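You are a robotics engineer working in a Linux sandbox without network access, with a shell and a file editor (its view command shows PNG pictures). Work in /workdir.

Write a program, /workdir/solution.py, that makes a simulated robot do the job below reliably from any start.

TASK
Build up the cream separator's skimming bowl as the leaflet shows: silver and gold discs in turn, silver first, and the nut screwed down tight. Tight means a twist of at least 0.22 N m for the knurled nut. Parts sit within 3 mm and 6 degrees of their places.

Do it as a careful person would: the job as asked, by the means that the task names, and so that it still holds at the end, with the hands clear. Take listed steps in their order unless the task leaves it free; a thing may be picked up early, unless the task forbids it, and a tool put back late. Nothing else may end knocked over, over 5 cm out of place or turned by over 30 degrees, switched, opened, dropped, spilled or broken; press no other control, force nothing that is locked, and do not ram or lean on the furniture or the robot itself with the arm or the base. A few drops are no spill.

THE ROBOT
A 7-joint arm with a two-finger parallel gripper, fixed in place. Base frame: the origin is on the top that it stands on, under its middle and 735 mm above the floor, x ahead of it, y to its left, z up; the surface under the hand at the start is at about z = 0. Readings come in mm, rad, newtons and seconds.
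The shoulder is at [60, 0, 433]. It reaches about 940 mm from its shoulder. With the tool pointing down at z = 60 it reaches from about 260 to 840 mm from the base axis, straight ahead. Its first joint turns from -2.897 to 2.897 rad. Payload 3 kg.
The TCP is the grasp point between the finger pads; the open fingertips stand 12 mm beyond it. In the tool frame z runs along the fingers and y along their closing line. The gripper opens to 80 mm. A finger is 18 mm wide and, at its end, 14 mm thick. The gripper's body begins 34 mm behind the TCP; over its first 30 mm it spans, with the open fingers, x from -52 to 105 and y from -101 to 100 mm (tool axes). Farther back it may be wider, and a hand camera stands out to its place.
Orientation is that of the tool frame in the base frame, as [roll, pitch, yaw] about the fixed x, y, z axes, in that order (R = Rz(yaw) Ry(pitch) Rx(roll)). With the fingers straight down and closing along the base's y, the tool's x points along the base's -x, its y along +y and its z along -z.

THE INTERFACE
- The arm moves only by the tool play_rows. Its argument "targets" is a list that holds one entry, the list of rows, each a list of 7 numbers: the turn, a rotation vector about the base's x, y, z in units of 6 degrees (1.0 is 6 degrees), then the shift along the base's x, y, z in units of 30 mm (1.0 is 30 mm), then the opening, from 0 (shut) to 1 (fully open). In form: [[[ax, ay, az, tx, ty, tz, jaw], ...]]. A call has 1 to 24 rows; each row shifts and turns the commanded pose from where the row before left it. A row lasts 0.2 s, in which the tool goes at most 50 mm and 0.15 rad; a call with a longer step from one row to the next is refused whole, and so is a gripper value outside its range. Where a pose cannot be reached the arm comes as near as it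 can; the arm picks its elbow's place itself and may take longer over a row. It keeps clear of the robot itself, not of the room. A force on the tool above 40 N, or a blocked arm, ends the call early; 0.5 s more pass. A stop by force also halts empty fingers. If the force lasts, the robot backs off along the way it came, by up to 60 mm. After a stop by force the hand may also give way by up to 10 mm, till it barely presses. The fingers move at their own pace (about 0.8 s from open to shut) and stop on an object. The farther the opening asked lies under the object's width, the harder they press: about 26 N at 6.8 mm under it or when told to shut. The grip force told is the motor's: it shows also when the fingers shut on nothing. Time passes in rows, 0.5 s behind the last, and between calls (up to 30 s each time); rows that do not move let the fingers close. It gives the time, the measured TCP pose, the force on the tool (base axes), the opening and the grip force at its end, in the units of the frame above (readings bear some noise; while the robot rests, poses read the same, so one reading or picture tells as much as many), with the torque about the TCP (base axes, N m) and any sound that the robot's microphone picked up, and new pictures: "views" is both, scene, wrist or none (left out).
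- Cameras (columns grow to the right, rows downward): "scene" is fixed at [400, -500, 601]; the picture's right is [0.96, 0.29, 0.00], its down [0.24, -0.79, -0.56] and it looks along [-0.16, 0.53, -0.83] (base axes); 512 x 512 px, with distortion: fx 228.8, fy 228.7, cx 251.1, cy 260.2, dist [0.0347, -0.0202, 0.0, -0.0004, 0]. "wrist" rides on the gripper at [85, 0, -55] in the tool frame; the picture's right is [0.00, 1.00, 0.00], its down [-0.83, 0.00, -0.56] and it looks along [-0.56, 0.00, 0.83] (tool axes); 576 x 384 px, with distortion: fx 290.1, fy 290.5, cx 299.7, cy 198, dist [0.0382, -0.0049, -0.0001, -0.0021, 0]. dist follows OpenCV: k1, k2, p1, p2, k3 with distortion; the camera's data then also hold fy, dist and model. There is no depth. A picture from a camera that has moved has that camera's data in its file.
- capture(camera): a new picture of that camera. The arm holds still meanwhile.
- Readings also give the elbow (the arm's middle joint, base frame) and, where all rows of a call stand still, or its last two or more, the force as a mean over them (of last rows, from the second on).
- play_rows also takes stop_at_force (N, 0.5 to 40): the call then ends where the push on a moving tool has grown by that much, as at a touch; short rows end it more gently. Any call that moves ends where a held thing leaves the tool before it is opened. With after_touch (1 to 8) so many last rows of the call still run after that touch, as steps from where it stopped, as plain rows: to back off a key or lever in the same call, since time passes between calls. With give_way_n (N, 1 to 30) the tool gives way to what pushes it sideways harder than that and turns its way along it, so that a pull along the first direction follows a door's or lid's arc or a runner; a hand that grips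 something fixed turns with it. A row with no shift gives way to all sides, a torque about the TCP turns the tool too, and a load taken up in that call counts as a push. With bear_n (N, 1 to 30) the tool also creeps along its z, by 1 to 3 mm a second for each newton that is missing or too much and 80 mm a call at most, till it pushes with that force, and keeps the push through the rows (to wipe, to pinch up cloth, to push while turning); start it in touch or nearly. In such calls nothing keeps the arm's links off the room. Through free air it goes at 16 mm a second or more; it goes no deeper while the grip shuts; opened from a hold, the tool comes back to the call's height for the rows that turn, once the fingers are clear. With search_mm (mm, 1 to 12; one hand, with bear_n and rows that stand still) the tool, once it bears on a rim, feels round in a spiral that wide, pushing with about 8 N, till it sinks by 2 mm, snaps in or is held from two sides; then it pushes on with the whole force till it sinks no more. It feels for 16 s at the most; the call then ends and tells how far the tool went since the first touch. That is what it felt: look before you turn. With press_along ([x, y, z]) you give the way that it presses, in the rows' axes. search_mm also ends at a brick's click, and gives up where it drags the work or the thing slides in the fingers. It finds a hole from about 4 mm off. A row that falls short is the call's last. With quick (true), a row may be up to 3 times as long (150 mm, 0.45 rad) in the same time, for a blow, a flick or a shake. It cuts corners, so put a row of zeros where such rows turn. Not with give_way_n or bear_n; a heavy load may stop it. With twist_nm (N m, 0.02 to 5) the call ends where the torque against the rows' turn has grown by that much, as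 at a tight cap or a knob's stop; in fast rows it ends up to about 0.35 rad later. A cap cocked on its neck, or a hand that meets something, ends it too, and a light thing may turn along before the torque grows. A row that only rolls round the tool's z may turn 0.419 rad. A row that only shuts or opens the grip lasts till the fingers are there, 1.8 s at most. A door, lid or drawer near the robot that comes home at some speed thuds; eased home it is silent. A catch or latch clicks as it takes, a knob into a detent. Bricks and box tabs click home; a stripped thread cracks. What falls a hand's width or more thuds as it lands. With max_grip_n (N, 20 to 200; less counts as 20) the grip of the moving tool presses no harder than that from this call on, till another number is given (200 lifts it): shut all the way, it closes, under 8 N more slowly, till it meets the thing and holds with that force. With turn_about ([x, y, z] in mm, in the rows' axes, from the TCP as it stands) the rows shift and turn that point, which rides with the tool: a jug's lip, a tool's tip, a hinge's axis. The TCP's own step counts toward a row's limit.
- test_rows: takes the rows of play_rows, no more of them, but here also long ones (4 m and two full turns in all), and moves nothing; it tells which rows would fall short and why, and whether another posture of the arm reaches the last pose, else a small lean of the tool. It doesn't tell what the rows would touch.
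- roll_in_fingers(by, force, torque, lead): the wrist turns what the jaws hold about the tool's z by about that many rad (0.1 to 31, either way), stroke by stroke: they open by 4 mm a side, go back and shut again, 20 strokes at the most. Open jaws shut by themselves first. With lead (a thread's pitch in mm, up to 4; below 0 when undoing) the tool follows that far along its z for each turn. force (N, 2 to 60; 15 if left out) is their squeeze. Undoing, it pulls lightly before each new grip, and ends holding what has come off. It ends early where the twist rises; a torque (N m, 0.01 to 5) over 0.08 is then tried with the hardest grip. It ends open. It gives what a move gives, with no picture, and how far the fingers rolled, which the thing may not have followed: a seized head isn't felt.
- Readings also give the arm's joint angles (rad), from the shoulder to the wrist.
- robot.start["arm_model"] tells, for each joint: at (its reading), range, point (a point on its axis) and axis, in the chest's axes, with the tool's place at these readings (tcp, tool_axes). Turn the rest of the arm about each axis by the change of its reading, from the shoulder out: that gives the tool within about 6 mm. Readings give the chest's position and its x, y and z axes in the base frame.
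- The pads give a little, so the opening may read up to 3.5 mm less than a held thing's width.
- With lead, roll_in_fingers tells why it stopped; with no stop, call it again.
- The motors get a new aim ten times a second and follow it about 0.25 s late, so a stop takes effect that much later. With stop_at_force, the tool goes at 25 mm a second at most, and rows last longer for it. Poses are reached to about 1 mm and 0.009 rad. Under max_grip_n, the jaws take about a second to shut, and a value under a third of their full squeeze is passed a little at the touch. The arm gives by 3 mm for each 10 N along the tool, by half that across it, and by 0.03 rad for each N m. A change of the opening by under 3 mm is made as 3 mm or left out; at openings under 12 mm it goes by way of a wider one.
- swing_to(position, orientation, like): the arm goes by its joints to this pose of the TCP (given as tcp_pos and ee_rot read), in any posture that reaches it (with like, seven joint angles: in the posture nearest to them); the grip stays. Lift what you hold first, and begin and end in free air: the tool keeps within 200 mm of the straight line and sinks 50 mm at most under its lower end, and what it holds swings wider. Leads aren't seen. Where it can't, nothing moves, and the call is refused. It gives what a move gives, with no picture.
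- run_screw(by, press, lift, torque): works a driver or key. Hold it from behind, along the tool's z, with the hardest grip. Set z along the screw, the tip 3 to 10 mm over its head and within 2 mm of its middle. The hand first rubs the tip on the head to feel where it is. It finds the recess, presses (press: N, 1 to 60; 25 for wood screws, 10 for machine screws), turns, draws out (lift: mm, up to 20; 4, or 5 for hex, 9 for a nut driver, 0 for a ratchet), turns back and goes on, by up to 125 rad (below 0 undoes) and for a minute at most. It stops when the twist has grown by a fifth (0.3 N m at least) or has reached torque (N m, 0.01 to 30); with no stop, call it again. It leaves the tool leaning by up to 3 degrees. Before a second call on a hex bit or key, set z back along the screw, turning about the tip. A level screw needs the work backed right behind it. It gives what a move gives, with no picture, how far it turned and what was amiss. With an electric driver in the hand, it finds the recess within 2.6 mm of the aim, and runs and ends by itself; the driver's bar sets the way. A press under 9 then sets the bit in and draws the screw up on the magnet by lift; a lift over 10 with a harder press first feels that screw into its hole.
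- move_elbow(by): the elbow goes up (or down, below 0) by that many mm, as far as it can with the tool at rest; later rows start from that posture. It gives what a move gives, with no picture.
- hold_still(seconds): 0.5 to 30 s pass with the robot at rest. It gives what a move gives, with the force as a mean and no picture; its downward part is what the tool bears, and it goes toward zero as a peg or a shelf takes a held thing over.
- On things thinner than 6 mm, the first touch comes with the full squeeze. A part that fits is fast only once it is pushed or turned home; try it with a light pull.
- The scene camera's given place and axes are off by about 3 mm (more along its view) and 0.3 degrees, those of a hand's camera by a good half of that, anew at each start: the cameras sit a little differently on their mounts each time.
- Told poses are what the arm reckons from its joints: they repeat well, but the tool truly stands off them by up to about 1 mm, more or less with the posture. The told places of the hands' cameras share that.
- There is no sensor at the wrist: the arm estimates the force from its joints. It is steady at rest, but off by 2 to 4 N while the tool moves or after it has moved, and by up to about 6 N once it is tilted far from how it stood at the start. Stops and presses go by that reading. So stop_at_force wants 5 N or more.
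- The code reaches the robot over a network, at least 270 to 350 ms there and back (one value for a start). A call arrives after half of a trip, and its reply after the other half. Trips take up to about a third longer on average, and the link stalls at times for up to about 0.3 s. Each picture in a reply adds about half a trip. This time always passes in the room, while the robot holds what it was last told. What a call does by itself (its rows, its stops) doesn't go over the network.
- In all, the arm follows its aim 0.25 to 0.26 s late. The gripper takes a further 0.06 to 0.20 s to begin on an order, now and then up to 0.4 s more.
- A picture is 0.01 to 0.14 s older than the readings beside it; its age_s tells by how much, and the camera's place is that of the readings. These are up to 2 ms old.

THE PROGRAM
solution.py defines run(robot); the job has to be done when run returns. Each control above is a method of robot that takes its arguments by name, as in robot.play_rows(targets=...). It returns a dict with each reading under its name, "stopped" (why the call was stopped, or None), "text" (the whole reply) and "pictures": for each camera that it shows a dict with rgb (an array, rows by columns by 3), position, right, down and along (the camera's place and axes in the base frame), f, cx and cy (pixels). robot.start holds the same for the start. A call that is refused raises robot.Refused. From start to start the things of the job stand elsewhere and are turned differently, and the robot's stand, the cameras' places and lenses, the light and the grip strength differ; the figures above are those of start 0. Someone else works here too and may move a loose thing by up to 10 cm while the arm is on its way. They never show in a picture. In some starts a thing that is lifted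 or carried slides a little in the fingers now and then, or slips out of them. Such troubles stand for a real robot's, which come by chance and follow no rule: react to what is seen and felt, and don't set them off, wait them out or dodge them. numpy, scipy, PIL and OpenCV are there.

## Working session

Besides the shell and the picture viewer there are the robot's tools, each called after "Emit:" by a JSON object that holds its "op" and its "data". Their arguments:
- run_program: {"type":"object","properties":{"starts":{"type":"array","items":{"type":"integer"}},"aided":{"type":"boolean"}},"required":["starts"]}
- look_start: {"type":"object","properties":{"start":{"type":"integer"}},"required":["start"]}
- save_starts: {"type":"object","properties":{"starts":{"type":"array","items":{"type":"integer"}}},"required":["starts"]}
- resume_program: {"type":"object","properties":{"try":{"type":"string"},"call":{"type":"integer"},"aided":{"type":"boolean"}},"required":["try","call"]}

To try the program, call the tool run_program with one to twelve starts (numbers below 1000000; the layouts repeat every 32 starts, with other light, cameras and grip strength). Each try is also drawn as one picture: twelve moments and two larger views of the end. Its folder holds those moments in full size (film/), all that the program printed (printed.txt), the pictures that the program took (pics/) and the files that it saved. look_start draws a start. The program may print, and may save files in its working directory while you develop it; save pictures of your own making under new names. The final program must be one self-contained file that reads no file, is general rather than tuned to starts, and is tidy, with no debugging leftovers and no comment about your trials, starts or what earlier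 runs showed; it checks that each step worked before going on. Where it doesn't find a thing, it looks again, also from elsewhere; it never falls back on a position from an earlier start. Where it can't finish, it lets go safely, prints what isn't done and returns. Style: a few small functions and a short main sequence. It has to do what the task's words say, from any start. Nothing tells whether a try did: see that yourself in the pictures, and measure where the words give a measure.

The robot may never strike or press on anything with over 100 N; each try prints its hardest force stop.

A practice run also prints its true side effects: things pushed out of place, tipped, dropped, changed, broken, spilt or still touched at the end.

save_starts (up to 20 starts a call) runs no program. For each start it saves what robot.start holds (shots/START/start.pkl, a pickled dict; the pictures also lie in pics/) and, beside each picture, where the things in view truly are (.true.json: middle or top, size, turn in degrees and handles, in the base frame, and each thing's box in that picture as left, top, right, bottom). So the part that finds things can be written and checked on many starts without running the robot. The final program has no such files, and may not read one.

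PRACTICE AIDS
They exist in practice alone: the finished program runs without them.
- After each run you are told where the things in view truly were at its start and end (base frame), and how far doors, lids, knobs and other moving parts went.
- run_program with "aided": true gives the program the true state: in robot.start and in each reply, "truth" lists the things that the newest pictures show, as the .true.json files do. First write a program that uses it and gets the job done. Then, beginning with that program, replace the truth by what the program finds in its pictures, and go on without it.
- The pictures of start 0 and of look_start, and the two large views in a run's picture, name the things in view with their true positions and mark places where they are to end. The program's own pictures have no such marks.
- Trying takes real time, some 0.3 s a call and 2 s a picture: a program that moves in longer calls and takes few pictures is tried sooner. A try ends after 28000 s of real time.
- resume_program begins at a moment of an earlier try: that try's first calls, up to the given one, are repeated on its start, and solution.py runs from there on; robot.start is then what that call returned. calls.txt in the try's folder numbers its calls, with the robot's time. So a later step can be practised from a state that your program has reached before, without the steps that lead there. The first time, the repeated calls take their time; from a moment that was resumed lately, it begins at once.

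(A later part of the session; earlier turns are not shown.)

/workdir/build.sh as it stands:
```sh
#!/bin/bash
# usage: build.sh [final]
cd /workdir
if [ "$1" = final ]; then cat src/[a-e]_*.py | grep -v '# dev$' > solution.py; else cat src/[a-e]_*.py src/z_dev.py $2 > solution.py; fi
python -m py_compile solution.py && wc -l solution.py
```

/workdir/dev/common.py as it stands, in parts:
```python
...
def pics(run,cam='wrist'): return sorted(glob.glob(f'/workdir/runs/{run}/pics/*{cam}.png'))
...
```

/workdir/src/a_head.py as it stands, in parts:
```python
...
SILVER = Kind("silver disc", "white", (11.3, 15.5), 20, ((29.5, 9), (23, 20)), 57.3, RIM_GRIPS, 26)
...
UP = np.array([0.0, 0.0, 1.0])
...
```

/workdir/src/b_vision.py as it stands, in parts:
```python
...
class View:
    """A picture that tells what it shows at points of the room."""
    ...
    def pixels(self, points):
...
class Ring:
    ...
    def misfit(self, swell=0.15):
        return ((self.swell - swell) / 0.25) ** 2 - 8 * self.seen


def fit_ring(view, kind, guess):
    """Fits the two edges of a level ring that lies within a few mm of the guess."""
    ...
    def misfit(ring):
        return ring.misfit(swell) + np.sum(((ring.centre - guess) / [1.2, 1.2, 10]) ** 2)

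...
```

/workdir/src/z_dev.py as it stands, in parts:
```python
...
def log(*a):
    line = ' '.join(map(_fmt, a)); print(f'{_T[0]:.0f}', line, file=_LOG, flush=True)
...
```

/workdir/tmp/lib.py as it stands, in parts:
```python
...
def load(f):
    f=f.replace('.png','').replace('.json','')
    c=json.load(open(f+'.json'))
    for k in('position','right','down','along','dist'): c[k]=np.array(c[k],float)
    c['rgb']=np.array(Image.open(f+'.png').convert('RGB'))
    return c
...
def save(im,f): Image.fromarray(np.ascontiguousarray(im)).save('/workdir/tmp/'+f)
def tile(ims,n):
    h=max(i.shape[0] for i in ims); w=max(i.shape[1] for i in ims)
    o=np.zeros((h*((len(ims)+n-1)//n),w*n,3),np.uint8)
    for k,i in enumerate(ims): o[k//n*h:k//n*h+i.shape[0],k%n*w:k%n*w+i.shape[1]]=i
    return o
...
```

Emit:
{"op": "run_program", "data": {"starts": [12,1,19,26], "aided": true}}

```text
start 12: the program ran to its end; ended at 686 s after 250 calls; force stops 0; side effects: none; picture: runs/021_start12/film.png
truly, at the start (base frame, mm): milk distributor middle [104.0, 467.0, 32.0], turned -138.0 degrees; silver disc middle [285.0, 725.0, 36.0], turned -90.0 degrees; silver disc middle [375.0, 725.0, 36.0], turned -90.0 degrees; silver disc middle [285.0, 635.0, 36.0], turned -90.0 degrees; silver disc middle [375.0, 635.0, 36.0], turned -90.0 degrees; gold disc middle [285.0, 225.0, 36.0], turned -90.0 degrees; gold disc middle [375.0, 225.0, 36.0], turned -90.0 degrees; gold disc middle [285.0, 135.0, 36.0], turned -90.0 degrees; gold disc middle [375.0, 135.0, 36.0], turned -90.0 degrees; top disc middle [458.0, 362.0, 16.0], turned 87.0 degrees; bowl hood middle [177.0, 609.0, 38.0], turned -92.0 degrees; knurled nut middle [223.0, 321.0, 9.0],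 turned -48.0 degrees
truly, at the end (base frame, mm): bowl hood middle [330.0, 430.0, 70.0], turned -116.0 degrees; knurled nut middle [330.0, 430.0, 117.0], turned -67.0 degrees; bowl bottom middle [330.0, 430.0, 66.0], turned -91.0 degrees; skimming bowl leaflet middle [631.0, 363.0, 133.0], turned -90.0 degrees
end t 685.4

start 1: the program ran to its end; ended at 683 s after 245 calls; force stops 0; side effects: none; picture: runs/021_start1/film.png
truly, at the start (base frame, mm): milk distributor middle [387.0, 472.0, 32.0], turned -28.0 degrees; silver disc middle [235.0, 775.0, 36.0], turned -90.0 degrees; silver disc middle [325.0, 775.0, 36.0], turned -90.0 degrees; silver disc middle [235.0, 685.0, 36.0], turned -90.0 degrees; silver disc middle [325.0, 685.0, 36.0], turned -90.0 degrees; gold disc middle [235.0, 275.0, 36.0], turned -90.0 degrees; gold disc middle [325.0, 275.0, 36.0], turned -90.0 degrees; gold disc middle [235.0, 185.0, 36.0], turned -90.0 degrees; gold disc middle [325.0, 185.0, 36.0], turned -90.0 degrees; top disc middle [138.0, 401.0, 16.0], turned -13.0 degrees; bowl hood middle [392.0, 584.0, 38.0], turned -171.0 degrees; knurled nut middle [187.0, 113.0, 9.0], turned -36.0 degrees; bowl bottom middle [280.0, 480.0, 66.0], turned -90.0 degrees; skimming bowl leaflet middle [563.0, 599.0, 133.0], turned -85.0 degrees
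truly, at the end (base frame, mm): bowl hood middle [280.0, 480.0, 70.0], turned -165.0 degrees; knurled nut middle [280.0, 480.0, 117.0], turned -114.0 degrees; bowl bottom middle [280.0, 480.0, 66.0], turned -91.0 degrees; skimming bowl leaflet middle [563.0, 599.0, 133.0], turned -85.0 degrees
end t 683.1

start 19: the program ran to its end; ended at 666 s after 238 calls; force stops 0; side effects: none; picture: runs/021_start19/film.png
truly, at the start (base frame, mm): milk distributor middle [303.0, 585.0, 32.0], turned -22.0 degrees; silver disc middle [573.0, 665.0, 36.0], turned -135.0 degrees; silver disc middle [636.0, 601.0, 36.0], turned -135.0 degrees; silver disc middle [509.0, 601.0, 36.0], turned -135.0 degrees; silver disc middle [573.0, 537.0, 36.0], turned -135.0 degrees; gold disc middle [219.0, 311.0, 36.0], turned -135.0 degrees; gold disc middle [283.0, 247.0, 36.0], turned -135.0 degrees; gold disc middle [156.0, 247.0, 36.0], turned -135.0 degrees; gold disc middle [219.0, 184.0, 36.0], turned -135.0 degrees; top disc middle [190.0, 485.0, 16.0], turned -170.0 degrees; bowl hood middle [690.0, 431.0, 38.0], turned 82.0 degrees; knurled nut middle [232.0, 407.0, 9.0], turned 6.0 degrees; skimming bowl leaflet middle [553.0, 143.0, 133.0], turned -141.0 degrees; bowl bottom middle [396.0, 424.0, 66.0], turned -135.0 degrees
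truly, at the end (base frame, mm): bowl hood middle [396.0, 424.0, 70.0], turned 96.0 degrees; knurled nut middle [396.0, 424.0, 117.0], turned -22.0 degrees; bowl bottom middle [396.0, 424.0, 66.0], turned -136.0 degrees; skimming bowl leaflet middle [553.0, 143.0, 133.0], turned -141.0 degrees
end t 665.2

start 26: the program ran to its end; ended at 351 s after 121 calls; force stops 0; side effects: none; picture: runs/021_start26/film.png
truly, at the start (base frame, mm): milk distributor middle [334.0, 396.0, 32.0], turned -151.0 degrees; silver disc middle [714.0, 523.0, 36.0], turned -135.0 degrees; silver disc middle [778.0, 460.0, 36.0], turned -135.0 degrees; silver disc middle [650.0, 460.0, 36.0], turned -135.0 degrees; silver disc middle [714.0, 396.0, 36.0], turned -135.0 degrees; gold disc middle [361.0, 170.0, 36.0], turned -135.0 degrees; gold disc middle [424.0, 106.0, 36.0], turned -135.0 degrees; gold disc middle [297.0, 106.0, 36.0], turned -135.0 degrees; gold disc middle [361.0, 42.0, 36.0], turned -135.0 degrees; top disc middle [504.0, 526.0, 16.0], turned -113.0 degrees; bowl hood middle [667.0, 242.0, 38.0], turned -174.0 degrees; knurled nut middle [535.0, -77.0, 9.0], turned 46.0 degrees
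truly, at the end (base frame, mm): milk distributor middle [538.0, 283.0, 64.0], turned 178.0 degrees; silver disc middle [714.0, 523.0, 36.0], turned -135.0 degrees; silver disc middle [778.0, 460.0, 36.0], turned -135.0 degrees; silver disc middle [538.0, 283.0, 45.0], turned -164.0 degrees; silver disc middle [714.0, 396.0, 36.0], turned -135.0 degrees; gold disc middle [361.0, 170.0, 36.0], turned -135.0 degrees; gold disc middle [424.0, 106.0, 36.0], turned -135.0 degrees; gold disc middle [297.0, 106.0, 36.0], turned -135.0 degrees; gold disc middle [361.0, 42.0, 36.0], turned -135.0 degrees; top disc middle [504.0, 526.0, 16.0], turned -113.0 degrees; bowl hood middle [667.0, 242.0, 38.0], turned -174.0 degrees; knurled nut middle [535.0, -77.0, 9.0], turned 46.0 degrees; bowl bottom middle [537.0, 283.0, 66.0], turned -135.0 degrees
Not done: a silver disc is not to be found standing upright
end t 350.4
```

```bash
cd /workdir; grep -v " plan \| \. " runs/021_start26/log.txt | cut -c1-260
```

```text
18 fixtures [536.89 282.55 0.0] 42.85 (726.80 174.93 39.99) [[-0.68 0.73 -0.0 -608.03]] [356.89 -397.45 50.0]
29 fixtures [542.36 281.26 0.0] 45.04 (726.83 175.60 39.98) [[-0.71 0.71 -0.0 -604.98]] [352.36 -398.74 50.0]
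54 calibrated 8 [537.27 284.56 -0.45 2.6 -3.61] [-0.08 0.04 -0.1] -1.14 rms 0.91
54 new silver disc [778.25 462.15 46.0]
54 new gold disc [423.04 108.01 46.0]
54 new silver disc [714.33 398.5 46.0]
54 new silver disc [714.65 526.22 46.0]
54 new gold disc [359.31 171.96 46.0]
54 new silver disc [650.76 462.55 46.0]
54 new gold disc [295.46 108.13 46.0]
54 new gold disc [359.15 44.26 46.0]
54 new top disc [503.88 528.87 32.5]
54 new hood [666.94 243.18 76.0]
54 new distributor [333.89 398.51 64.0]
54 new nut [534.06 -75.87 17.0]
54 stock ((gold [423.07 107.15]) (hood [667.23 242.58]) (silv [652.27 462.63]) (dist [332.68 398.15]) (top  [504.07 529.34]) (silv [713.33 525.47]) (silv [777.06 461.63]) (silv [713.11 397.78]) (gold [296.35 107.88]) (gold [360.43 171.64]) (gold [360.09 44.05]
72 again distributor [332.68 398.15 64.0] [333.54 397.47 64.0] 0.99 0.05 True (milk distributor (334.00 396.00 32.00) 0 (0.00 64.00))
82 grasp 21.60 ([-1.15 1.67 0.0] 0.96 0.24) (milk distributor (333.00 396.00 32.00) 0 (0.00 64.00))
84 route 1 size 0.02 margin 11.93
90 in hand [-0.0 -0.03 0.0] (0.82 0.05) err ([-0.17 1.66 -0.23] 0)
98 in hand [0.02 0.08 0.0] (0.46 0.16) err ([0.47 1.28 -0.3] 0)
103 on spindle distributor ([0.52 -0.01 0.0] 0.36 0.31) (milk distributor (537.00 283.00 64.00) 0 (32.00 96.00))
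110 again silver disc [652.27 462.63 46.0] [650.5 461.12 46.0] 1.00 0.23 True (silver disc (650.00 460.00 36.00) 0 (26.00 46.00))
121 grasp 57.20 ([-0.35 1.2 0.0] 1.00 0.38) (silver disc (650.00 461.00 36.00) 0 (26.00 46.00))
123 route 1 size 0.02 margin 13.07
128 in hand [0.0 0.04 0.0] (0.96 0.03) err ([0.39 1.3 -0.06] 0)
135 in hand [0.17 -0.03 -1.0] (0.43 -0.04) err ([-0.13 1.63 -0.56] 0)
140 on spindle silver disc ([0.65 0.02 10.0] 0.50 -0.33) (silver disc (538.00 283.00 45.00) 0 (35.00 55.00))
146 again silver disc [537.27 284.56 65.0] [538.32 284.64 65.0] 0.59 -0.55 True (silver disc (538.00 283.00 45.00) 0 (35.00 55.00))
264 route 2 size 0.51 margin 14
279 route 2 size 0.15 margin 14
```

```bash
cd /workdir; for s in 12 1 19; do echo == $s; grep "SLIPPED\|LANDED\|STUCK\|REFUSED\|NO ROUTE\|NOT THERE\|TORQUE\|leant\| nut " runs/021_start$s/log.txt | cut -c1-260; done
```

```text
== 12
52 new nut [222.79 320.9 17.0]
476 again nut [222.87 320.58 17.0] [222.84 320.97 17.0] 0.80 0.06 True (knurled nut (223.00 321.00 9.00) 0 (0.00 17.00))
485 grasp 33.00 ([0.26 -0.12 0.0] 0.73 -0.08) (knurled nut (223.00 321.00 9.00) 0 (0.00 17.00))
502 on spindle nut ([-0.3 -0.03 0.0] 0.78 0.09) (knurled nut (330.00 430.00 127.00) 0 (119.00 136.00))
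667 TORQUE 1 0.62 (0.00 -0.10 0.14) 0.10 49.50 j7 0.41 ((-67.00 (108.00 125.00))) None
669 TORQUE 0 0 (0.01 -0.11 0.13) 20.00 33.00 j7 0.41 ((-67.00 (108.00 125.00))) None
672 TORQUE 1 0 (0.09 -0.17 0.29) 20.50 33.50 j7 0.49 ((-67.00 (108.00 125.00))) None
674 TORQUE 1 0 (-0.13 -0.26 0.19) 20.20 33.80 j7 0.58 ((-67.00 (108.00 125.00))) None
676 TORQUE 1 0 (-0.04 -0.29 0.06) 20.00 33.50 j7 0.67 ((-67.00 (108.00 125.00))) None
678 TORQUE 1 0 (0.09 -0.26 0.11) 19.40 32.80 j7 0.75 ((-67.00 (108.00 125.00))) None
680 TORQUE 0 0.62 (0.04 -0.25 0.11) 0.00 49.80 j7 0.75 ((-67.00 (108.00 125.00))) None
682 TORQUE 1 0.62 (0.07 -0.11 0.05) 0.10 49.80 j7 0.83 ((-67.00 (108.00 125.00))) None
685 on spindle nut ([-0.13 0.14 0.0] 0.91 0.33) (knurled nut (330.00 430.00 117.00) 0 (108.00 125.00))
685 nut 108.00
== 1
52 new nut [187.07 113.67 17.0]
456 again nut [186.43 113.21 17.0] [186.97 113.49 17.0] 1.00 0.20 True (knurled nut (187.00 113.00 9.00) 0 (0.00 17.00))
465 grasp 32.30 ([-0.81 1.05 0.0] 0.94 0.11) (knurled nut (187.00 114.00 9.00) 1 (0.00 17.00))
481 on spindle nut ([-0.53 -0.12 2.0] 0.91 0.15) (knurled nut (280.00 480.00 127.00) 0 (119.00 136.00))
665 TORQUE 1 0.65 (-0.25 0.02 -0.03) 0.10 52.30 j7 0.68 ((-108.00 (108.00 125.00))) None
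667 TORQUE 0 0 (-0.44 -0.06 -0.10) 42.70 32.80 j7 0.68 ((-108.00 (108.00 125.00))) None
669 TORQUE 1 0 (-0.35 -0.12 0.45) 42.30 32.80 j7 0.75 ((-112.00 (108.00 125.00))) None
672 TORQUE 1 0 (-0.34 -0.13 0.19) 42.00 33.20 j7 0.83 ((-114.00 (108.00 125.00))) None
674 TORQUE 1 0 (-0.11 -0.01 0.30) 41.70 33.40 j7 0.92 ((-114.00 (108.00 125.00))) None
676 TORQUE 1 0 (-0.39 -0.08 -0.01) 41.90 33.40 j7 1.01 ((-114.00 (108.00 125.00))) None
678 TORQUE 0 0.65 (-0.35 -0.03 -0.13) 0.10 52.30 j7 1.01 ((-114.00 (108.00 125.00))) None
680 TORQUE 1 0.65 (-0.35 -0.04 -0.13) 0.00 52.30 j7 1.09 ((-114.00 (108.00 125.00))) None
683 on spindle nut ([0.05 -0.1 0.0] 0.98 0.36) (knurled nut (280.00 480.00 117.00) 0 (108.00 125.00))
683 nut 108.00
== 19
51 new nut [232.19 407.18 17.0]
450 again nut [232.49 406.79 17.0] [232.52 406.67 17.0] 0.93 0.20 True (knurled nut (232.00 407.00 9.00) 0 (0.00 17.00))
459 grasp 33.40 ([0.42 -0.54 0.0] 0.84 0.08) (knurled nut (232.00 406.00 9.00) 0 (0.00 17.00))
474 on spindle nut ([-0.22 -0.68 0.0] 0.79 0.25) (knurled nut (396.00 424.00 127.00) 0 (119.00 136.00))
647 TORQUE 1 0.64 (0.06 -0.12 -0.09) 0.00 51.30 j7 0.73 ((-18.00 (108.00 125.00))) None
649 TORQUE 0 0 (0.07 -0.14 -0.10) 34.40 32.70 j7 0.73 ((-18.00 (108.00 125.00))) None
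652 TORQUE 1 0 (0.06 -0.10 0.48) 34.00 33.10 j7 0.81 ((-22.00 (108.00 125.00))) None
654 TORQUE 1 0 (0.04 -0.12 0.45) 34.10 33.40 j7 0.89 ((-22.00 (108.00 125.00))) None
656 TORQUE 1 0 (-0.06 -0.08 0.05) 34.20 33.40 j7 0.98 ((-22.00 (108.00 125.00))) None
658 TORQUE 1 0 (-0.06 -0.22 0.08) 34.10 33.10 j7 1.07 ((-22.00 (108.00 125.00))) None
660 TORQUE 0 0.64 (0.00 -0.17 -0.09) 0.10 51.30 j7 1.07 ((-22.00 (108.00 125.00))) None
662 TORQUE 1 0.64 (0.14 -0.06 0.00) 0.10 51.30 j7 1.16 ((-22.00 (108.00 125.00))) None
665 on spindle nut ([-0.23 -0.03 0.0] 0.88 0.33) (knurled nut (396.00 424.00 117.00) 0 (108.00 125.00))
665 nut 108.00
```

```bash
cd /workdir; ls runs/021_start26/pics | head -50; sed -n '/^135 in hand/,/^146 again/p' runs/021_start26/log.txt | cut -c1-220; cat dev/common.py; cat tmp/lib.py | head -60
```

```text
000_scene.json
000_scene.png
000_wrist.json
000_wrist.png
004_wrist.json
004_wrist.png
006_wrist.json
006_wrist.png
009_wrist.json
009_wrist.png
012_wrist.json
012_wrist.png
014_wrist.json
014_wrist.png
018_wrist.json
018_wrist.png
021_wrist.json
021_wrist.png
023_wrist.json
023_wrist.png
026_wrist.json
026_wrist.png
030_wrist.json
030_wrist.png
033_wrist.json
033_wrist.png
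035_wrist.json
035_wrist.png
040_wrist.json
040_wrist.png
045_wrist.json
045_wrist.png
048_wrist.json
048_wrist.png
053_wrist.json
053_wrist.png
056_wrist.json
056_wrist.png
058_wrist.json
058_wrist.png
063_wrist.json
063_wrist.png
067_wrist.json
067_wrist.png
070_wrist.json
070_wrist.png
074_wrist.json
074_wrist.png
076_wrist.json
076_wrist.png
135 in hand [0.17 -0.03 -1.0] (0.43 -0.04) err ([-0.13 1.63 -0.56] 0)
137 . at [533.0, 286.5, 53.1] F[-1.5, 1.8, 1.4] w69.4   [0.7 0.79 -0.04 2.04 -1.6 0.7 -0.45]
139 . at [533.0, 286.5, 169.0] F[-2.2, 0.9, 1.6] w69.4   [0.68 0.48 -0.01 2.2 -1.45 0.72 -0.66]
140 . at [532.5, 286.6, 169.0] F[-2.7, 0.6, 1.7] w69.4   [0.68 0.48 -0.01 2.2 -1.45 0.72 -0.66]
140 on spindle silver disc ([0.65 0.02 10.0] 0.50 -0.33) (silver disc (538.00 283.00 45.00) 0 (35.00 55.00))
140 plan [537.27 284.56 49.0] (45 5 5) h 330.00 gap 18.64 spare 0.86 n 42
140 plan [537.27 284.56 50.0] (37.50 8 4) h 330.00 gap 18.41 spare 0.85 n 42
140 plan [537.27 284.56 47.0] (37.50 9 7) h 330.00 gap 18.41 spare 0.85 n 42
140 plan [537.27 284.56 49.0] (30 14 5) h 337.50 gap 18.30 spare 0.82 n 42
140 plan [537.27 284.56 37.5] (45 4 16.50) h 330.00 gap 18.64 spare 0.85 n 42
140 plan [714.4 396.85 26.0] (45 5 5) h 90.00 gap 10.64 spare 0.45 n 30
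140 plan [714.74 525.06 26.0] (45 5 5) h 7.50 gap 8.17 spare 0.20 n 15
140 plan [778.81 460.79 26.0] (37.50 9 7) h 7.50 gap 3.90 spare 0.12 n 2
140 plan [537.27 284.56 45.0] (45 5 5) h 330.00 gap 14.64 spare 0.86 n 168
144 . at [532.6, 286.7, 168.9] F[-2.7, 0.7, 1.6] w72.4   [0.68 0.48 -0.01 2.2 -1.45 0.72 -0.66]
145 . at [533.1, 287.4, 144.9] F[0.6, 1.7, 1.0] w72.4   [0.69 0.55 -0.01 2.17 -1.49 0.72 -0.61]
146 . at [532.9, 287.2, 145.0] F[0.5, 1.7, 0.8] w72.4   [0.68 0.55 -0.01 2.17 -1.49 0.72 -0.61]
146 again silver disc [537.27 284.56 65.0] [538.32 284.64 65.0] 0.59 -0.55 True (silver disc (538.00 283.00 45.00) 0 (35.00 55.00))
import sys,glob,json,time; sys.path.insert(0,'/workdir/tmp'); sys.path.insert(0,'/workdir/dev')
from lib import load,project,save,tile,rect
exec(''.join(open(f).read() for f in sorted(glob.glob('/workdir/src/[a-e]_*.py'))))
def log(*a): pass
log_reply=log_stock=log
np.set_printoptions(precision=2,suppress=True,linewidth=200)
def pics(run,cam='wrist'): return sorted(glob.glob(f'/workdir/runs/{run}/pics/*{cam}.png'))
def sheet(fs,n=4,k=0.7,name='a.png',crop=None):
    ims=[]
    for f in fs:
        im=load(f)['rgb']
        if crop: im=im[crop[0]:crop[1],crop[2]:crop[3]]
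        im=cv2.resize(im,None,fx=k,fy=k,interpolation=cv2.INTER_AREA); cv2.putText(im,f.split('/')[-3][4:]+' '+f.split('/')[-1][:3],(3,15),0,0.5,(255,255,0),1); ims.append(im)
    save(tile(ims,n),name)
import json,numpy as np,cv2
from PIL import Image
def load(f):
    f=f.replace('.png','').replace('.json','')
    c=json.load(open(f+'.json'))
    for k in('position','right','down','along','dist'): c[k]=np.array(c[k],float)
    c['rgb']=np.array(Image.open(f+'.png').convert('RGB'))
    return c
def project(c,P):
    d=np.asarray(P,float)-c['position']
    z=d@c['along']; x=d@c['right']/z; y=d@c['down']/z
    k1,k2,p1,p2,k3=c['dist']; r=x*x+y*y; g=1+k1*r+k2*r*r+k3*r**3
    xd=x*g+2*p1*x*y+p2*(r+2*x*x); yd=y*g+p1*(r+2*y*y)+2*p2*x*y
    return np.stack([c['f']*xd+c['cx'],c['fy']*yd+c['cy']],-1)
def rect(c,xy,z,half=40,res=0.125):
    g=np.arange(-half,half,res)+res/2
    X,Y=np.meshgrid(xy[0]+g,xy[1]-g)
    uv=project(c,np.stack([X,Y,X*0+z],-1)).astype(np.float32)
    return cv2.remap(c['rgb'],uv[...,0],uv[...,1],cv2.INTER_CUBIC)
def side(c,xy,z0,z1,half=45,res=0.125):
    d=np.array([xy[0],xy[1],0])-c['position']; d[2]=0; d/=np.linalg.norm(d); t=np.array([d[1],-d[0],0])
    g=np.arange(-half,half,res)+res/2; zz=np.arange(z1,z0,-res)
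    G,Z=np.meshgrid(g,zz)
    P=np.array([xy[0],xy[1],0])+G[...,None]*t+Z[...,None]*np.array([0,0,1])
    uv=project(c,P).astype(np.float32)
    im=cv2.remap(c['rgb'],uv[...,0],uv[...,1],cv2.INTER_CUBIC)
    for z in range(int(np.ceil(z0/10)*10),int(z1),10):
        y=int((z1-z)/res); cv2.line(im,(0,y),(im.shape[1],y),(255,255,0),1); cv2.putText(im,str(z),(2,y-2),0,0.5,(255,255,0),1)
    for x in range(-int(half//10*10),int(half),10):
        u=int((x+half)/res); cv2.line(im,(u,0),(u,im.shape[0]),(0,255,255),1)
    return im
def grid(im,half,res,step=5):
    im=im.copy()
    for r in range(step,int(half),step):
        for a in range(0,360,30):
            cv2.ellipse(im,(int(half/res),int(half/res)),(int(r/res),int(r/res)),0,a-3,a+3,(0,255,255),1)
    return im
def save(im,f): Image.fromarray(np.ascontiguousarray(im)).save('/workdir/tmp/'+f)
def tile(ims,n):
    h=max(i.shape[0] for i in ims); w=max(i.shape[1] for i in ims)
    o=np.zeros((h*((len(ims)+n-1)//n),w*n,3),np.uint8)
    for k,i in enumerate(ims): o[k//n*h:k//n*h+i.shape[0],k%n*w:k%n*w+i.shape[1]]=i
    return o
def ray(c,uv):
    K=np.array([[c['f'],0,c['cx']],[0,c['fy'],c['cy']],[0,0,1]])
    n=cv2.undistortPoints(np.array(uv,float).reshape(-1,1,2),K,c['dist']).reshape(-1,2)
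    return n[:,:1]*c['right']+n[:,1:]*c['down']+c['along']
def onplane(c,uv,z):
    d=ray(c,uv); return c['position']+d*((z-c['position'][2])/d[:,2:])
def tri(obs):
    A=np.zeros((3,3));b=np.zeros(3)
    for c,uv in obs:
        d=ray(c,uv)[0]; d/=np.linalg.norm(d); M=np.eye(3)-np.outer(d,d); A+=M; b+=M@c['position']
    return np.linalg.solve(A,b)
def xygrid(im,xy,half,res,step=50):
    im=im.copy()
    for x in range(int(np.ceil((xy[0]-half)/step)*step),int(xy[0]+half),step):
        u=int((x-xy[0]+half)/res); cv2.line(im,(u,0),(u,im.shape[0]),(0,200,200),1); cv2.putText(im,str(x),(u+2,12),0,0.4,(255,255,0),1)
    for y in range(int(np.ceil((xy[1]-half)/step)*step),int(xy[1]+half),step):
        v=int((xy[1]+half-y)/res); cv2.line(im,(0,v),(im.shape[1],v),(0,200,200),1); cv2.putText(im,str(y),(2,v-2),0,0.4,(255,255,0),1)
```

```bash
cd /workdir; cat > dev/t_h.py <<'E'
from common import *
run='021_start26'
f=[p for p in pics(run) if p.split('/')[-1][:3] in ('056','058')]
ims=[]
for p in f:
    v=View(load(p),np.r_[-0.45,2.6,-3.61,np.radians([-0.08,0.04,-0.1])])
    print(p,v.position)
    g=np.array([537.27,284.56,55.])
    for r in range(0,24,2):
        ring=fit_ring(v,SILVER,g+r*UP); print(r,ring.centre-g,round(ring.seen,2),round(ring.swell,2),ring.alike,round(ring.misfit()+np.sum(((ring.centre-g)/[1.2,1.2,10])**2),2))
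    u,w=v.pixels(g).astype(int)
    im=load(p)['rgb'][max(w-90,0):w+70,u-80:u+80]
    ims.append(cv2.resize(im,None,fx=4,fy=4,interpolation=cv2.INTER_CUBIC))
save(tile(ims,2),'a.png')
E
python dev/t_h.py
```

```text
/workdir/runs/021_start26/pics/056_wrist.png [662.77 462.66 132.45]
0 [0. 0. 0.] 0.0 0.0 False 0.36
2 [0. 0. 2.] 0.0 0.0 False 0.4
4 [0. 0. 4.] 0.0 0.0 False 0.52
6 [0. 0. 6.] 0.0 0.0 False 0.72
8 [0. 0. 8.] 0.0 0.0 False 1.0
10 [ 0.  0. 10.] 0.0 0.0 False 1.36
12 [ 0.  0. 12.] 0.0 0.0 False 1.8
14 [ 0.  0. 14.] 0.0 0.0 False 2.32
16 [ 0.  0. 16.] 0.0 0.0 False 2.92
18 [ 0.  0. 18.] 0.0 0.0 False 3.6
20 [ 0.  0. 20.] 0.0 0.0 False 4.36
22 [ 0.  0. 22.] 0.0 0.0 False 5.2Traceback (most recent call last):
  File "/workdir/dev/t_h.py", line 13, in <module>
    ims.append(cv2.resize(im,None,fx=4,fy=4,interpolation=cv2.INTER_CUBIC))
               ~~~~~~~~~~^^^^^^^^^^^^^^^^^^^^^^^^^^^^^^^^^^^^^^^^^^^^^^^^^
cv2.error: OpenCV(4.12.0) /io/opencv/modules/imgproc/src/resize.cpp:4208: error: (-215:Assertion failed) !ssize.empty() in function 'resize'
```

View /workdir/tmp/a.png

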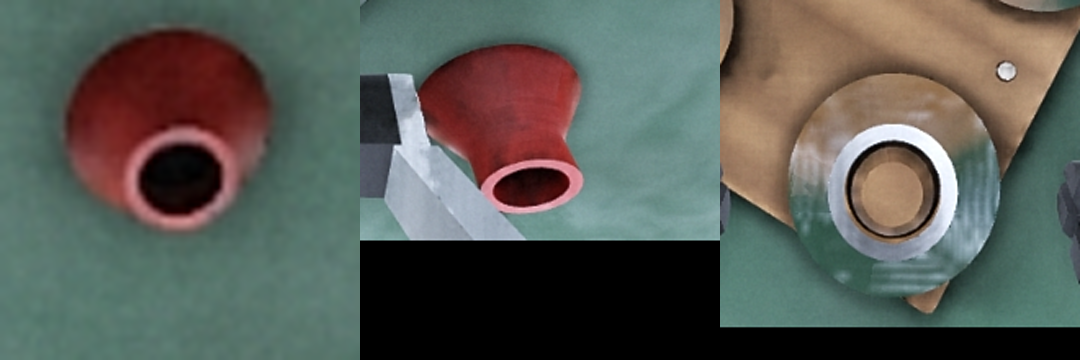

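```bash
cd /workdir; grep -n "" runs/021_start26/calls.txt | sed -n '60,78p' | cut -c1-120; sed -i "s/('056','058')/('067','070','074')/" dev/t_h.py; python dev/t_h.py
```

```text
60:60 154.7 s play_rows
61:61 158.3 s swing_to
62:62 159.4 s play_rows
63:63 164.8 s swing_to
64:64 165.9 s play_rows
65:65 169.3 s swing_to
66:66 170.5 s play_rows
67:67 175.3 s swing_to
68:68 176.4 s play_rows
69:69 180.7 s swing_to
70:70 181.8 s play_rows
71:71 186.9 s swing_to
72:72 188.1 s play_rows
73:73 192.1 s swing_to
74:74 193.2 s play_rows
75:75 199.6 s swing_to
76:76 200.8 s play_rows
77:77 206.2 s swing_to
78:78 207.4 s play_rows
/workdir/runs/021_start26/pics/067_wrist.png [548.73 278.81 155.76]
0 [1.17 0.12 0.  ] 0.25 -0.22 True 1.12
2 [0.57 0.03 2.  ] 0.27 0.21 True -1.85
4 [0.8  0.07 4.  ] 0.25 -0.06 True -0.71
6 [0.27 0.29 6.  ] 0.3 0.49 True -0.13
8 [0.4 0.2 8. ] 0.3 0.29 True -1.31
10 [ 0.47  0.2  10.  ] 0.32 0.23 True -1.3
12 [ 0.1  0.3 12. ] 0.43 0.57 True 0.9
14 [ 0.37  0.17 14.  ] 0.45 0.24 True -1.39
16 [ 0.35  0.14 16.  ] 0.43 0.1 True -0.72
18 [ 0.54  0.02 18.  ] 0.47 -0.17 True 1.33
20 [ 0.75 -0.09 20.  ] 0.44 -0.49 True 7.47
22 [ 0.64 -0.01 22.  ] 0.43 -0.41 True 6.72
/workdir/runs/021_start26/pics/070_wrist.png [548.23 279.01 271.66]
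0 [1.13 0.13 0.  ] 0.49 -0.37 True 1.4
2 [1.19 0.03 2.  ] 0.45 -0.47 True 3.66
4 [ 1.   -0.02  4.  ] 0.44 -0.41 True 2.45
6 [ 0.88 -0.02  6.  ] 0.46 -0.39 True 1.85
8 [0.72 0.01 8.  ] 0.5 -0.33 True 0.68
10 [ 0.62  0.02 10.  ] 0.5 -0.34 True 1.07
12 [ 0.69 -0.01 12.  ] 0.49 -0.45 True 3.58
14 [ 0.79 -0.06 14.  ] 0.49 -0.59 True 7.27
16 [ 0.91 -0.12 16.  ] 0.49 -0.73 True 11.5
18 [ 0.97 -0.14 18.  ] 0.49 -0.84 True 15.64
20 [ 1.09 -0.23 20.  ] 0.49 -0.98 False 21.52
22 [-0.59  0.43 22.  ] 0.36 0.79 True 8.83
/workdir/runs/021_start26/pics/074_wrist.png [548.93 279.6  247.56]
0 [0.47 0.36 0.  ] 0.59 0.21 True -4.45
2 [0.58 0.31 2.  ] 0.59 0.06 True -4.29
4 [0.69 0.24 4.  ] 0.61 -0.09 True -3.49
6 [0.81 0.22 6.  ] 0.6 -0.23 True -1.62
8 [0.91 0.15 8.  ] 0.6 -0.38 True 0.93
10 [ 1.03  0.09 10.  ] 0.59 -0.54 True 4.66
12 [ 1.15  0.05 12.  ] 0.6 -0.7 True 9.04
14 [ 1.25 -0.03 14.  ] 0.61 -0.85 True 14.08
16 [ 1.37 -0.05 16.  ] 0.61 -0.99 False 19.61
18 [ 1.46 -0.11 18.  ] 0.57 -1.11 False 25.45
20 [ 1.56 -0.18 20.  ] 0.33 -1.14 False 29.51
22 [-0.76  0.72 22.  ] 0.43 1.02 False 14.32
```

View /workdir/tmp/a.png

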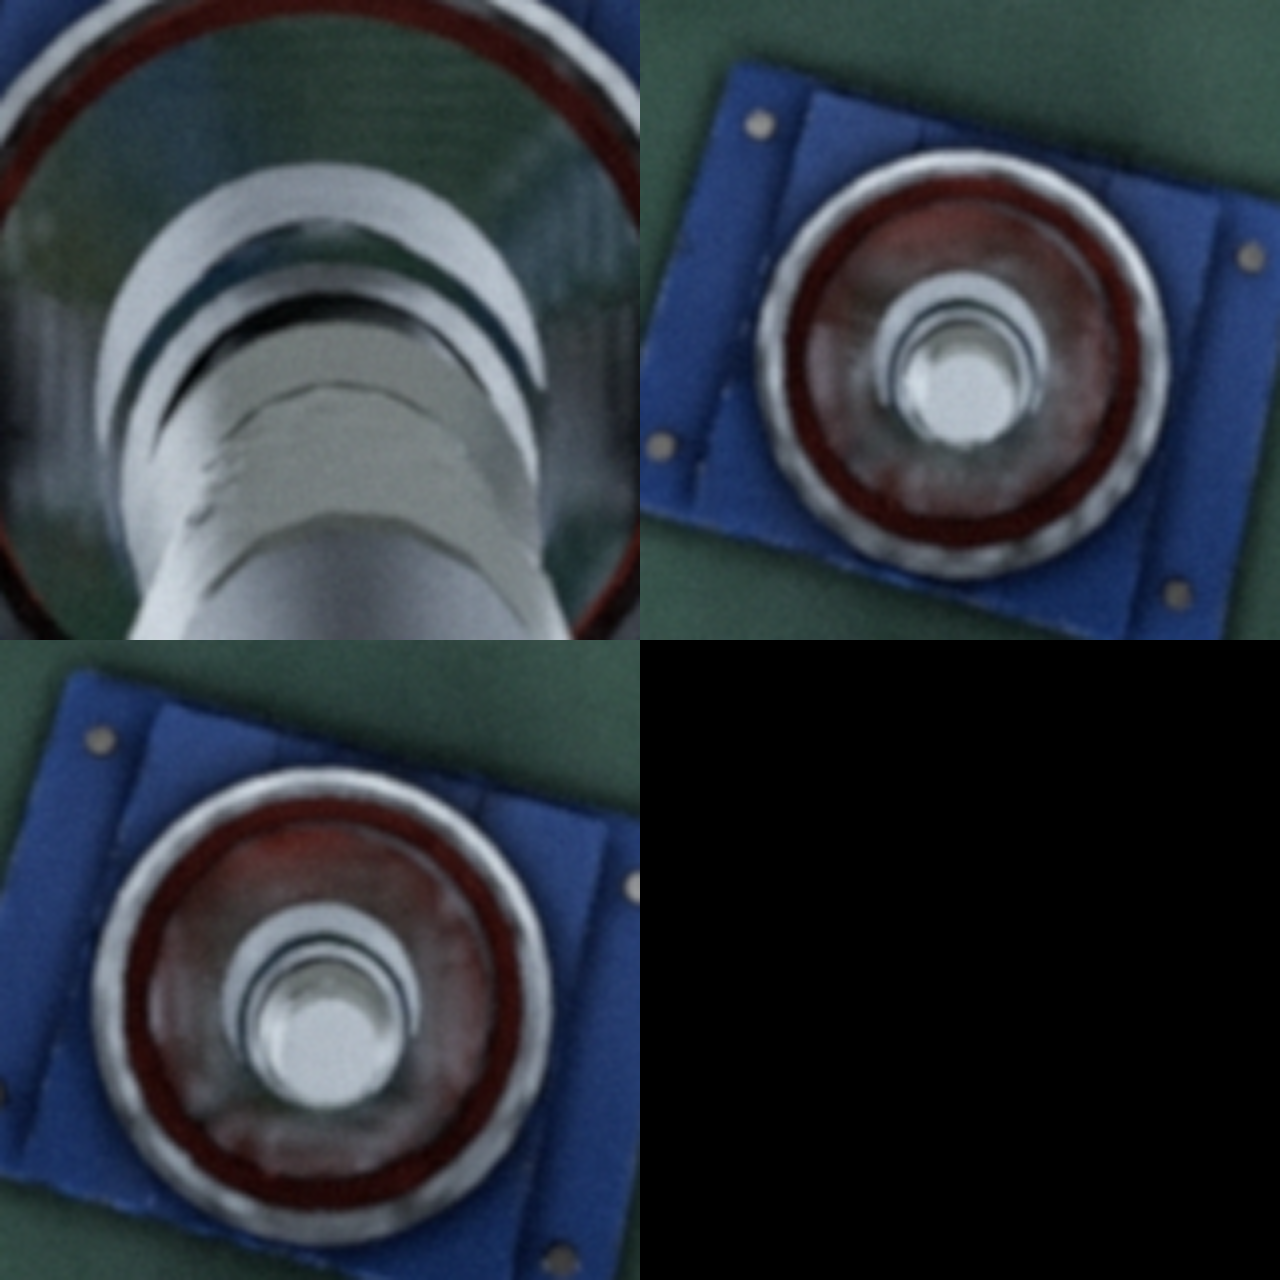

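```bash
cd /workdir; for s in 12 1 19; do echo == $s; grep -A9 "on spindle nut" runs/021_start$s/log.txt | head -10 | cut -c1-420; done; grep -n "TORQUE\|twist" -r runs/01[0-9]*/log.txt | head -20 | cut -c1-400; cat runs/021_start12/printed.txt | head -20; ls runs/021_start12
```

```text
== 12
502 on spindle nut ([-0.3 -0.03 0.0] 0.78 0.09) (knurled nut (330.00 430.00 127.00) 0 (119.00 136.00))
502 plan [329.74 429.45 119.0] (0 0 14.50) h 202.50 gap 98.50 spare 0.67 n 43
503 . at [329.2, 429.5, 173.1] F[-0.7, -1.6, -1.5] w44.8   [1.03 0.36 -0.01 2.37 0.02 0.41 0.6]
506 . at [329.0, 429.1, 133.3] F[1.2, -2.7, -0.9] w44.8   [1.02 0.47 -0.01 2.35 0.02 0.32 0.6]
568 . at [330.5, 430.4, 128.3] F[-1.4, -0.6, -1.1] w50.2  ['fingers rolled: 17.628', 'strokes: 7'] [1.54 0.56 -0.45 2.3 0.66 0.4 2.07]
629 . at [330.1, 429.6, 123.8] F[-1.3, -1.1, -1.1] w49.2  ['fingers rolled: 15.708', 'strokes: 6'] [1.56 0.57 -0.46 2.3 0.68 0.39 2.08]
665 . at [330.0, 429.9, 122.3] F[-0.3, -1.9, -3.6] w49.5 the twist at the wrist rose to the torque asked for ['fingers rolled: 4.922', 'strokes: 4'] [1.02 0.5 -0.01 2.34 0.0 0.29 0.33]
667 . at [329.9, 430.0, 122.1] F[0.0, -0.8, -1.6] w49.5   [1.05 0.5 -0.03 2.34 0.04 0.29 0.41]
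667 TORQUE 1 0.62 (0.00 -0.10 0.14) 0.10 49.50 j7 0.41 ((-67.00 (108.00 125.00))) None
669 . at [329.9, 430.0, 122.2] F[0.0, -0.7, -1.7] w33.0   [1.05 0.5 -0.03 2.34 0.04 0.29 0.41]
== 1
481 on spindle nut ([-0.53 -0.12 2.0] 0.91 0.15) (knurled nut (280.00 480.00 127.00) 0 (119.00 136.00))
481 plan [279.61 480.83 119.0] (0 0 14.50) h 210.00 gap 98.50 spare 0.75 n 43
481 route 2 size 0.03 margin 14
483 . at [289.8, 477.2, 190.0] F[1.6, -0.6, 1.3] w44.3   [1.08 0.38 0.02 2.25 0.24 0.58 0.63]
484 . at [285.2, 488.7, 197.9] F[2.2, 1.1, 0.9] w44.3   [1.14 0.36 -0.01 2.28 0.07 0.49 0.62]
486 . at [279.1, 481.2, 173.5] F[1.9, 1.2, 1.7] w44.3   [1.13 0.4 0.01 2.29 -0.0 0.44 0.62]
488 . at [279.6, 481.4, 133.9] F[1.5, 0.3, 2.0] w44.3   [1.13 0.51 0.01 2.27 -0.01 0.36 0.62]
557 . at [280.3, 480.1, 128.2] F[0.7, 1.1, 1.8] w51.7  ['fingers rolled: 17.453', 'strokes: 7'] [1.51 0.55 -0.31 2.25 0.43 0.39 2.06]
624 . at [280.5, 479.9, 124.0] F[2.4, 0.8, 1.5] w51.7  ['fingers rolled: 15.708', 'strokes: 6'] [1.48 0.56 -0.29 2.24 0.43 0.4 2.08]
663 . at [280.5, 479.9, 122.5] F[2.3, 1.0, 1.2] w52.3 the twist at the wrist rose to the torque asked for ['fingers rolled: 5.219', 'strokes: 4'] [1.03 0.54 0.09 2.26 -0.13 0.35 0.6]
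== 19
474 on spindle nut ([-0.22 -0.68 0.0] 0.79 0.25) (knurled nut (396.00 424.00 127.00) 0 (119.00 136.00))
474 plan [396.93 424.42 119.0] (0 0 14.50) h 195.00 gap 98.50 spare 0.79 n 43
475 . at [397.5, 424.8, 173.3] F[-0.9, 0.3, -0.1] w44.5   [0.9 0.43 -0.0 2.24 -0.01 0.47 0.65]
477 . at [396.9, 424.1, 132.8] F[-0.2, -0.1, 0.5] w44.5   [0.9 0.53 -0.0 2.22 -0.01 0.39 0.65]
543 . at [396.2, 425.3, 128.5] F[-1.8, -0.6, 0.5] w51.7  ['fingers rolled: 17.453', 'strokes: 7'] [1.28 0.58 -0.33 2.2 0.47 0.43 2.06]
607 . at [396.0, 424.0, 123.8] F[-2.2, 0.1, 0.0] w51.3  ['fingers rolled: 15.708', 'strokes: 6'] [1.26 0.59 -0.31 2.2 0.44 0.4 2.09]
645 . at [396.6, 424.7, 121.7] F[-1.7, -0.9, 1.2] w51.3 the twist at the wrist rose to the torque asked for ['fingers rolled: 5.114', 'strokes: 4'] [0.87 0.56 0.02 2.22 -0.06 0.35 0.65]
647 . at [396.7, 424.5, 121.5] F[-2.0, -0.1, 0.0] w51.3   [0.9 0.56 0.0 2.22 -0.04 0.35 0.73]
647 TORQUE 1 0.64 (0.06 -0.12 -0.09) 0.00 51.30 j7 0.73 ((-18.00 (108.00 125.00))) None
649 . at [396.7, 424.6, 121.5] F[-2.1, 0.4, 0.1] w32.7   [0.9 0.56 0.0 2.22 -0.04 0.35 0.73]
runs/016_start8/log.txt:471:625 roll at [330.4, 380.0, 122.9] F[-1.4, 0.4, 1.0] w51.6 the twist at the wrist rose to the torque asked for ['fingers rolled: 4.904', 'strokes: 4'] (-0.06 -0.08 0.07) [0.92 0.44 0.02 2.47 -0.06 0.22 0.59]
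end t 685.4
calls.txt
film
film.png
log.txt
pics
printed.txt
solution.py
```

```bash
cd /workdir; tail -16 runs/021_start12/calls.txt; tail -16 runs/021_start1/calls.txt | head -8; cat > dev/x_torque.py <<'E'

def run(robot):
    def state(tag, r):
        s = robot.play_rows(targets=[[[0, 0, 0, 0, 0, 0, r['grip_width'] / 80]]], views='wrist')
        log(tag, r, r['torque'], 'j7', r['joint angles'][6], [(t['yaw'], t['foot_top_z']) for t in s['truth'] if 'nut' in t['name']])
    state('begin', robot.start)
    for torque in (0.06, 0.15, 0.22, 0.3, 0.4, 0.5):
        r = robot.roll_in_fingers(by=31, force=15, torque=torque, lead=1.75)
        state(torque, r)
E
./build.sh dev dev/x_torque.py
```

```text
235 501.6 s play_rows
236 502.9 s swing_to
237 505.5 s play_rows
238 567.9 s roll_in_fingers
239 628.9 s roll_in_fingers
240 665.3 s roll_in_fingers
241 667.3 s play_rows
242 669.3 s play_rows
243 671.5 s play_rows
244 673.7 s play_rows
245 675.9 s play_rows
246 678.1 s play_rows
247 680.0 s play_rows
248 682.2 s play_rows
249 684.4 s play_rows
250 685.4 s play_rows
230 484.5 s swing_to
231 485.6 s swing_to
232 488.1 s play_rows
233 556.9 s roll_in_fingers
234 623.5 s roll_in_fingers
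235 663.2 s roll_in_fingers
236 665.2 s play_rows
237 667.2 s play_rows
887 solution.py
```

Emit:
{"op": "resume_program", "data": {"try": "021_start12", "call": 239, "aided": true}}

```text
start 12: the program ran to its end; ended at 875 s after 13 calls; force stops 0; side effects: none; picture: runs/022_start12/film.png
truly, at the start (base frame, mm): milk distributor middle [104.0, 467.0, 32.0], turned -138.0 degrees; silver disc middle [285.0, 725.0, 36.0], turned -90.0 degrees; silver disc middle [375.0, 725.0, 36.0], turned -90.0 degrees; silver disc middle [285.0, 635.0, 36.0], turned -90.0 degrees; silver disc middle [375.0, 635.0, 36.0], turned -90.0 degrees; gold disc middle [285.0, 225.0, 36.0], turned -90.0 degrees; gold disc middle [375.0, 225.0, 36.0], turned -90.0 degrees; gold disc middle [285.0, 135.0, 36.0], turned -90.0 degrees; gold disc middle [375.0, 135.0, 36.0], turned -90.0 degrees; top disc middle [458.0, 362.0, 16.0], turned 87.0 degrees; bowl hood middle [177.0, 609.0, 38.0], turned -92.0 degrees; knurled nut middle [223.0, 321.0, 9.0], turned -48.0 degrees
truly, at the end (base frame, mm): bowl hood middle [330.0, 430.0, 70.0], turned -116.0 degrees; knurled nut middle [330.0, 430.0, 117.0], turned -69.0 degrees; bowl bottom middle [330.0, 430.0, 66.0], turned -91.0 degrees; skimming bowl leaflet middle [631.0, 363.0, 133.0], turned -90.0 degrees
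```

Emit:
{"op": "resume_program", "data": {"try": "021_start1", "call": 234, "aided": true}}

```text
start 1: the program ran to its end; ended at 796 s after 13 calls; force stops 0; side effects: none; picture: runs/023_start1/film.png
truly, at the start (base frame, mm): milk distributor middle [387.0, 472.0, 32.0], turned -28.0 degrees; silver disc middle [235.0, 775.0, 36.0], turned -90.0 degrees; silver disc middle [325.0, 775.0, 36.0], turned -90.0 degrees; silver disc middle [235.0, 685.0, 36.0], turned -90.0 degrees; silver disc middle [325.0, 685.0, 36.0], turned -90.0 degrees; gold disc middle [235.0, 275.0, 36.0], turned -90.0 degrees; gold disc middle [325.0, 275.0, 36.0], turned -90.0 degrees; gold disc middle [235.0, 185.0, 36.0], turned -90.0 degrees; gold disc middle [325.0, 185.0, 36.0], turned -90.0 degrees; top disc middle [138.0, 401.0, 16.0], turned -13.0 degrees; bowl hood middle [392.0, 584.0, 38.0], turned -171.0 degrees; knurled nut middle [187.0, 113.0, 9.0], turned -36.0 degrees; bowl bottom middle [280.0, 480.0, 66.0], turned -90.0 degrees; skimming bowl leaflet middle [563.0, 599.0, 133.0], turned -85.0 degrees
truly, at the end (base frame, mm): bowl hood middle [280.0, 480.0, 70.0], turned -164.0 degrees; knurled nut middle [280.0, 480.0, 117.0], turned -112.0 degrees; bowl bottom middle [280.0, 480.0, 66.0], turned -91.0 degrees; skimming bowl leaflet middle [563.0, 599.0, 133.0], turned -85.0 degrees
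```

```bash
cd /workdir; cat runs/022_start12/log.txt runs/023_start1/log.txt | cut -c1-400
```

```text
629 begin at [330.1, 429.7, 123.9] F[-1.3, -1.1, -1.1] w49.2  ['fingers rolled: 15.708', 'strokes: 6'] (-0.09 -0.17 0.04) j7 2.08 ((-161.00 (109.00 126.00)))
688 0.06 at [330.3, 429.7, 122.0] F[-1.4, -1.2, -2.8] w49.5 the twist at the wrist rose to the torque asked for ['fingers rolled: 4.276', 'strokes: 8'] (-0.04 -0.11 0.10) j7 -0.20 ((-53.00 (108.00 125.00)))
702 0.15 at [329.7, 429.4, 121.6] F[-1.1, -0.2, -1.4] w51.8 the twist at the wrist rose to the torque asked for ['fingers rolled: 0.035', 'strokes: 2'] (-0.13 -0.18 0.06) j7 -0.09 ((-57.00 (108.00 125.00)))
716 0.22 at [329.2, 429.3, 121.3] F[-0.2, 0.0, -0.7] w52.2 the twist at the wrist rose to the torque asked for ['fingers rolled: 0.209', 'strokes: 2'] (-0.14 0.00 -0.04) j7 0.25 ((-63.00 (108.00 125.00)))
730 0.30 at [329.2, 429.2, 120.9] F[-1.7, -2.0, 0.0] w49.5 the twist at the wrist rose to the torque asked for ['fingers rolled: 0.035', 'strokes: 2'] (-0.02 -0.23 0.18) j7 0.33 ((-66.00 (108.00 125.00)))
802 0.40 at [329.6, 431.6, 120.7] F[-1.5, -0.1, -2.5] w50.5  ['fingers rolled: 17.802', 'strokes: 7'] (-0.11 -0.15 -0.02) j7 2.08 ((-69.00 (108.00 125.00)))
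873 0.50 at [330.1, 429.9, 120.7] F[-2.7, -1.5, -0.9] w51.5  ['fingers rolled: 15.708', 'strokes: 6'] (-0.05 -0.28 0.03) j7 2.09 ((-69.00 (108.00 125.00)))
624 begin at [280.5, 480.0, 124.0] F[2.4, 0.8, 1.5] w51.7  ['fingers rolled: 15.708', 'strokes: 6'] (-0.22 0.07 -0.22) j7 2.08 ((160.00 (109.00 126.00)))
667 0.06 at [280.7, 480.0, 122.4] F[1.6, -0.3, 1.7] w52.3 the twist at the wrist rose to the torque asked for ['fingers rolled: 4.119', 'strokes: 4'] (-0.19 0.08 -0.13) j7 -0.19 ((-97.00 (108.00 125.00)))
682 0.15 at [280.7, 480.1, 122.1] F[1.0, 0.5, 0.9] w51.2 the twist at the wrist rose to the torque asked for ['fingers rolled: 0.035', 'strokes: 2'] (-0.23 -0.08 -0.02) j7 0.02 ((-103.00 (108.00 125.00)))
698 0.22 at [280.6, 480.2, 121.9] F[0.8, 0.4, 1.9] w49.4 the twist at the wrist rose to the torque asked for ['fingers rolled: 0.035', 'strokes: 2'] (0.08 -0.09 -0.18) j7 0.13 ((-109.00 (108.00 125.00)))
712 0.30 at [280.5, 480.3, 121.6] F[1.7, -0.3, 1.5] w49.4 the twist at the wrist rose to the torque asked for ['fingers rolled: 0.0', 'strokes: 2'] (-0.02 -0.10 -0.24) j7 0.17 ((-111.00 (108.00 125.00)))
730 0.40 at [280.1, 479.5, 121.0] F[2.2, 0.1, 2.1] w50.0 the twist at the wrist rose to the torque asked for ['fingers rolled: 0.96', 'strokes: 2'] (-0.25 0.07 -0.07) j7 0.20 ((-109.00 (108.00 125.00)))
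795 0.50 at [280.7, 480.0, 120.6] F[0.8, 0.7, 1.4] w51.0 the twist at the wrist rose to the torque asked for ['fingers rolled: 10.455', 'strokes: 6'] (-0.23 -0.25 -0.16) j7 1.14 ((-112.00 (108.00 125.00)))
```

```bash
cd /workdir; cat > dev/x_torque.py <<'E'

def run(robot):
    def turn(a, jaw):
        s = robot.play_rows(targets=[[[0, 0, -a / 6, 0, 0, 0, jaw]] + [[0, 0, 0, 0, 0, 0, jaw]] * 2], views='wrist')
        log(a, jaw, s['torque'][2], s['grip_width'], 'j7', s['joint angles'][6], 'yaw', np.degrees(s['ee_rot'][2]), [(t['yaw']) for t in s['truth'] if 'nut' in t['name']])
    r = robot.roll_in_fingers(by=31, force=15, torque=0.06, lead=1.75)
    turn(-6, .65); turn(-6, .65)
    for _ in range(3): turn(2, .65)
    turn(0, 0)
    for _ in range(17): turn(2, 0)
    turn(0, .65)
    for _ in range(2): turn(2, .65)
E
./build.sh dev dev/x_torque.py
```

```text
890 solution.py
```

Emit:
{"op": "resume_program", "data": {"try": "021_start1", "call": 234, "aided": true}}

```text
start 1: the program ran to its end; ended at 731 s after 27 calls; force stops 0; side effects: none; picture: runs/024_start1/film.png
truly, at the start (base frame, mm): milk distributor middle [387.0, 472.0, 32.0], turned -28.0 degrees; silver disc middle [235.0, 775.0, 36.0], turned -90.0 degrees; silver disc middle [325.0, 775.0, 36.0], turned -90.0 degrees; silver disc middle [235.0, 685.0, 36.0], turned -90.0 degrees; silver disc middle [325.0, 685.0, 36.0], turned -90.0 degrees; gold disc middle [235.0, 275.0, 36.0], turned -90.0 degrees; gold disc middle [325.0, 275.0, 36.0], turned -90.0 degrees; gold disc middle [235.0, 185.0, 36.0], turned -90.0 degrees; gold disc middle [325.0, 185.0, 36.0], turned -90.0 degrees; top disc middle [138.0, 401.0, 16.0], turned -13.0 degrees; bowl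 hood middle [392.0, 584.0, 38.0], turned -171.0 degrees; knurled nut middle [187.0, 113.0, 9.0], turned -36.0 degrees; bowl bottom middle [280.0, 480.0, 66.0], turned -90.0 degrees; skimming bowl leaflet middle [563.0, 599.0, 133.0], turned -85.0 degrees
truly, at the end (base frame, mm): bowl hood middle [280.0, 480.0, 70.0], turned -165.0 degrees; knurled nut middle [280.0, 480.0, 117.0], turned -114.0 degrees; bowl bottom middle [280.0, 480.0, 66.0], turned -91.0 degrees; skimming bowl leaflet middle [563.0, 599.0, 133.0], turned -85.0 degrees
```

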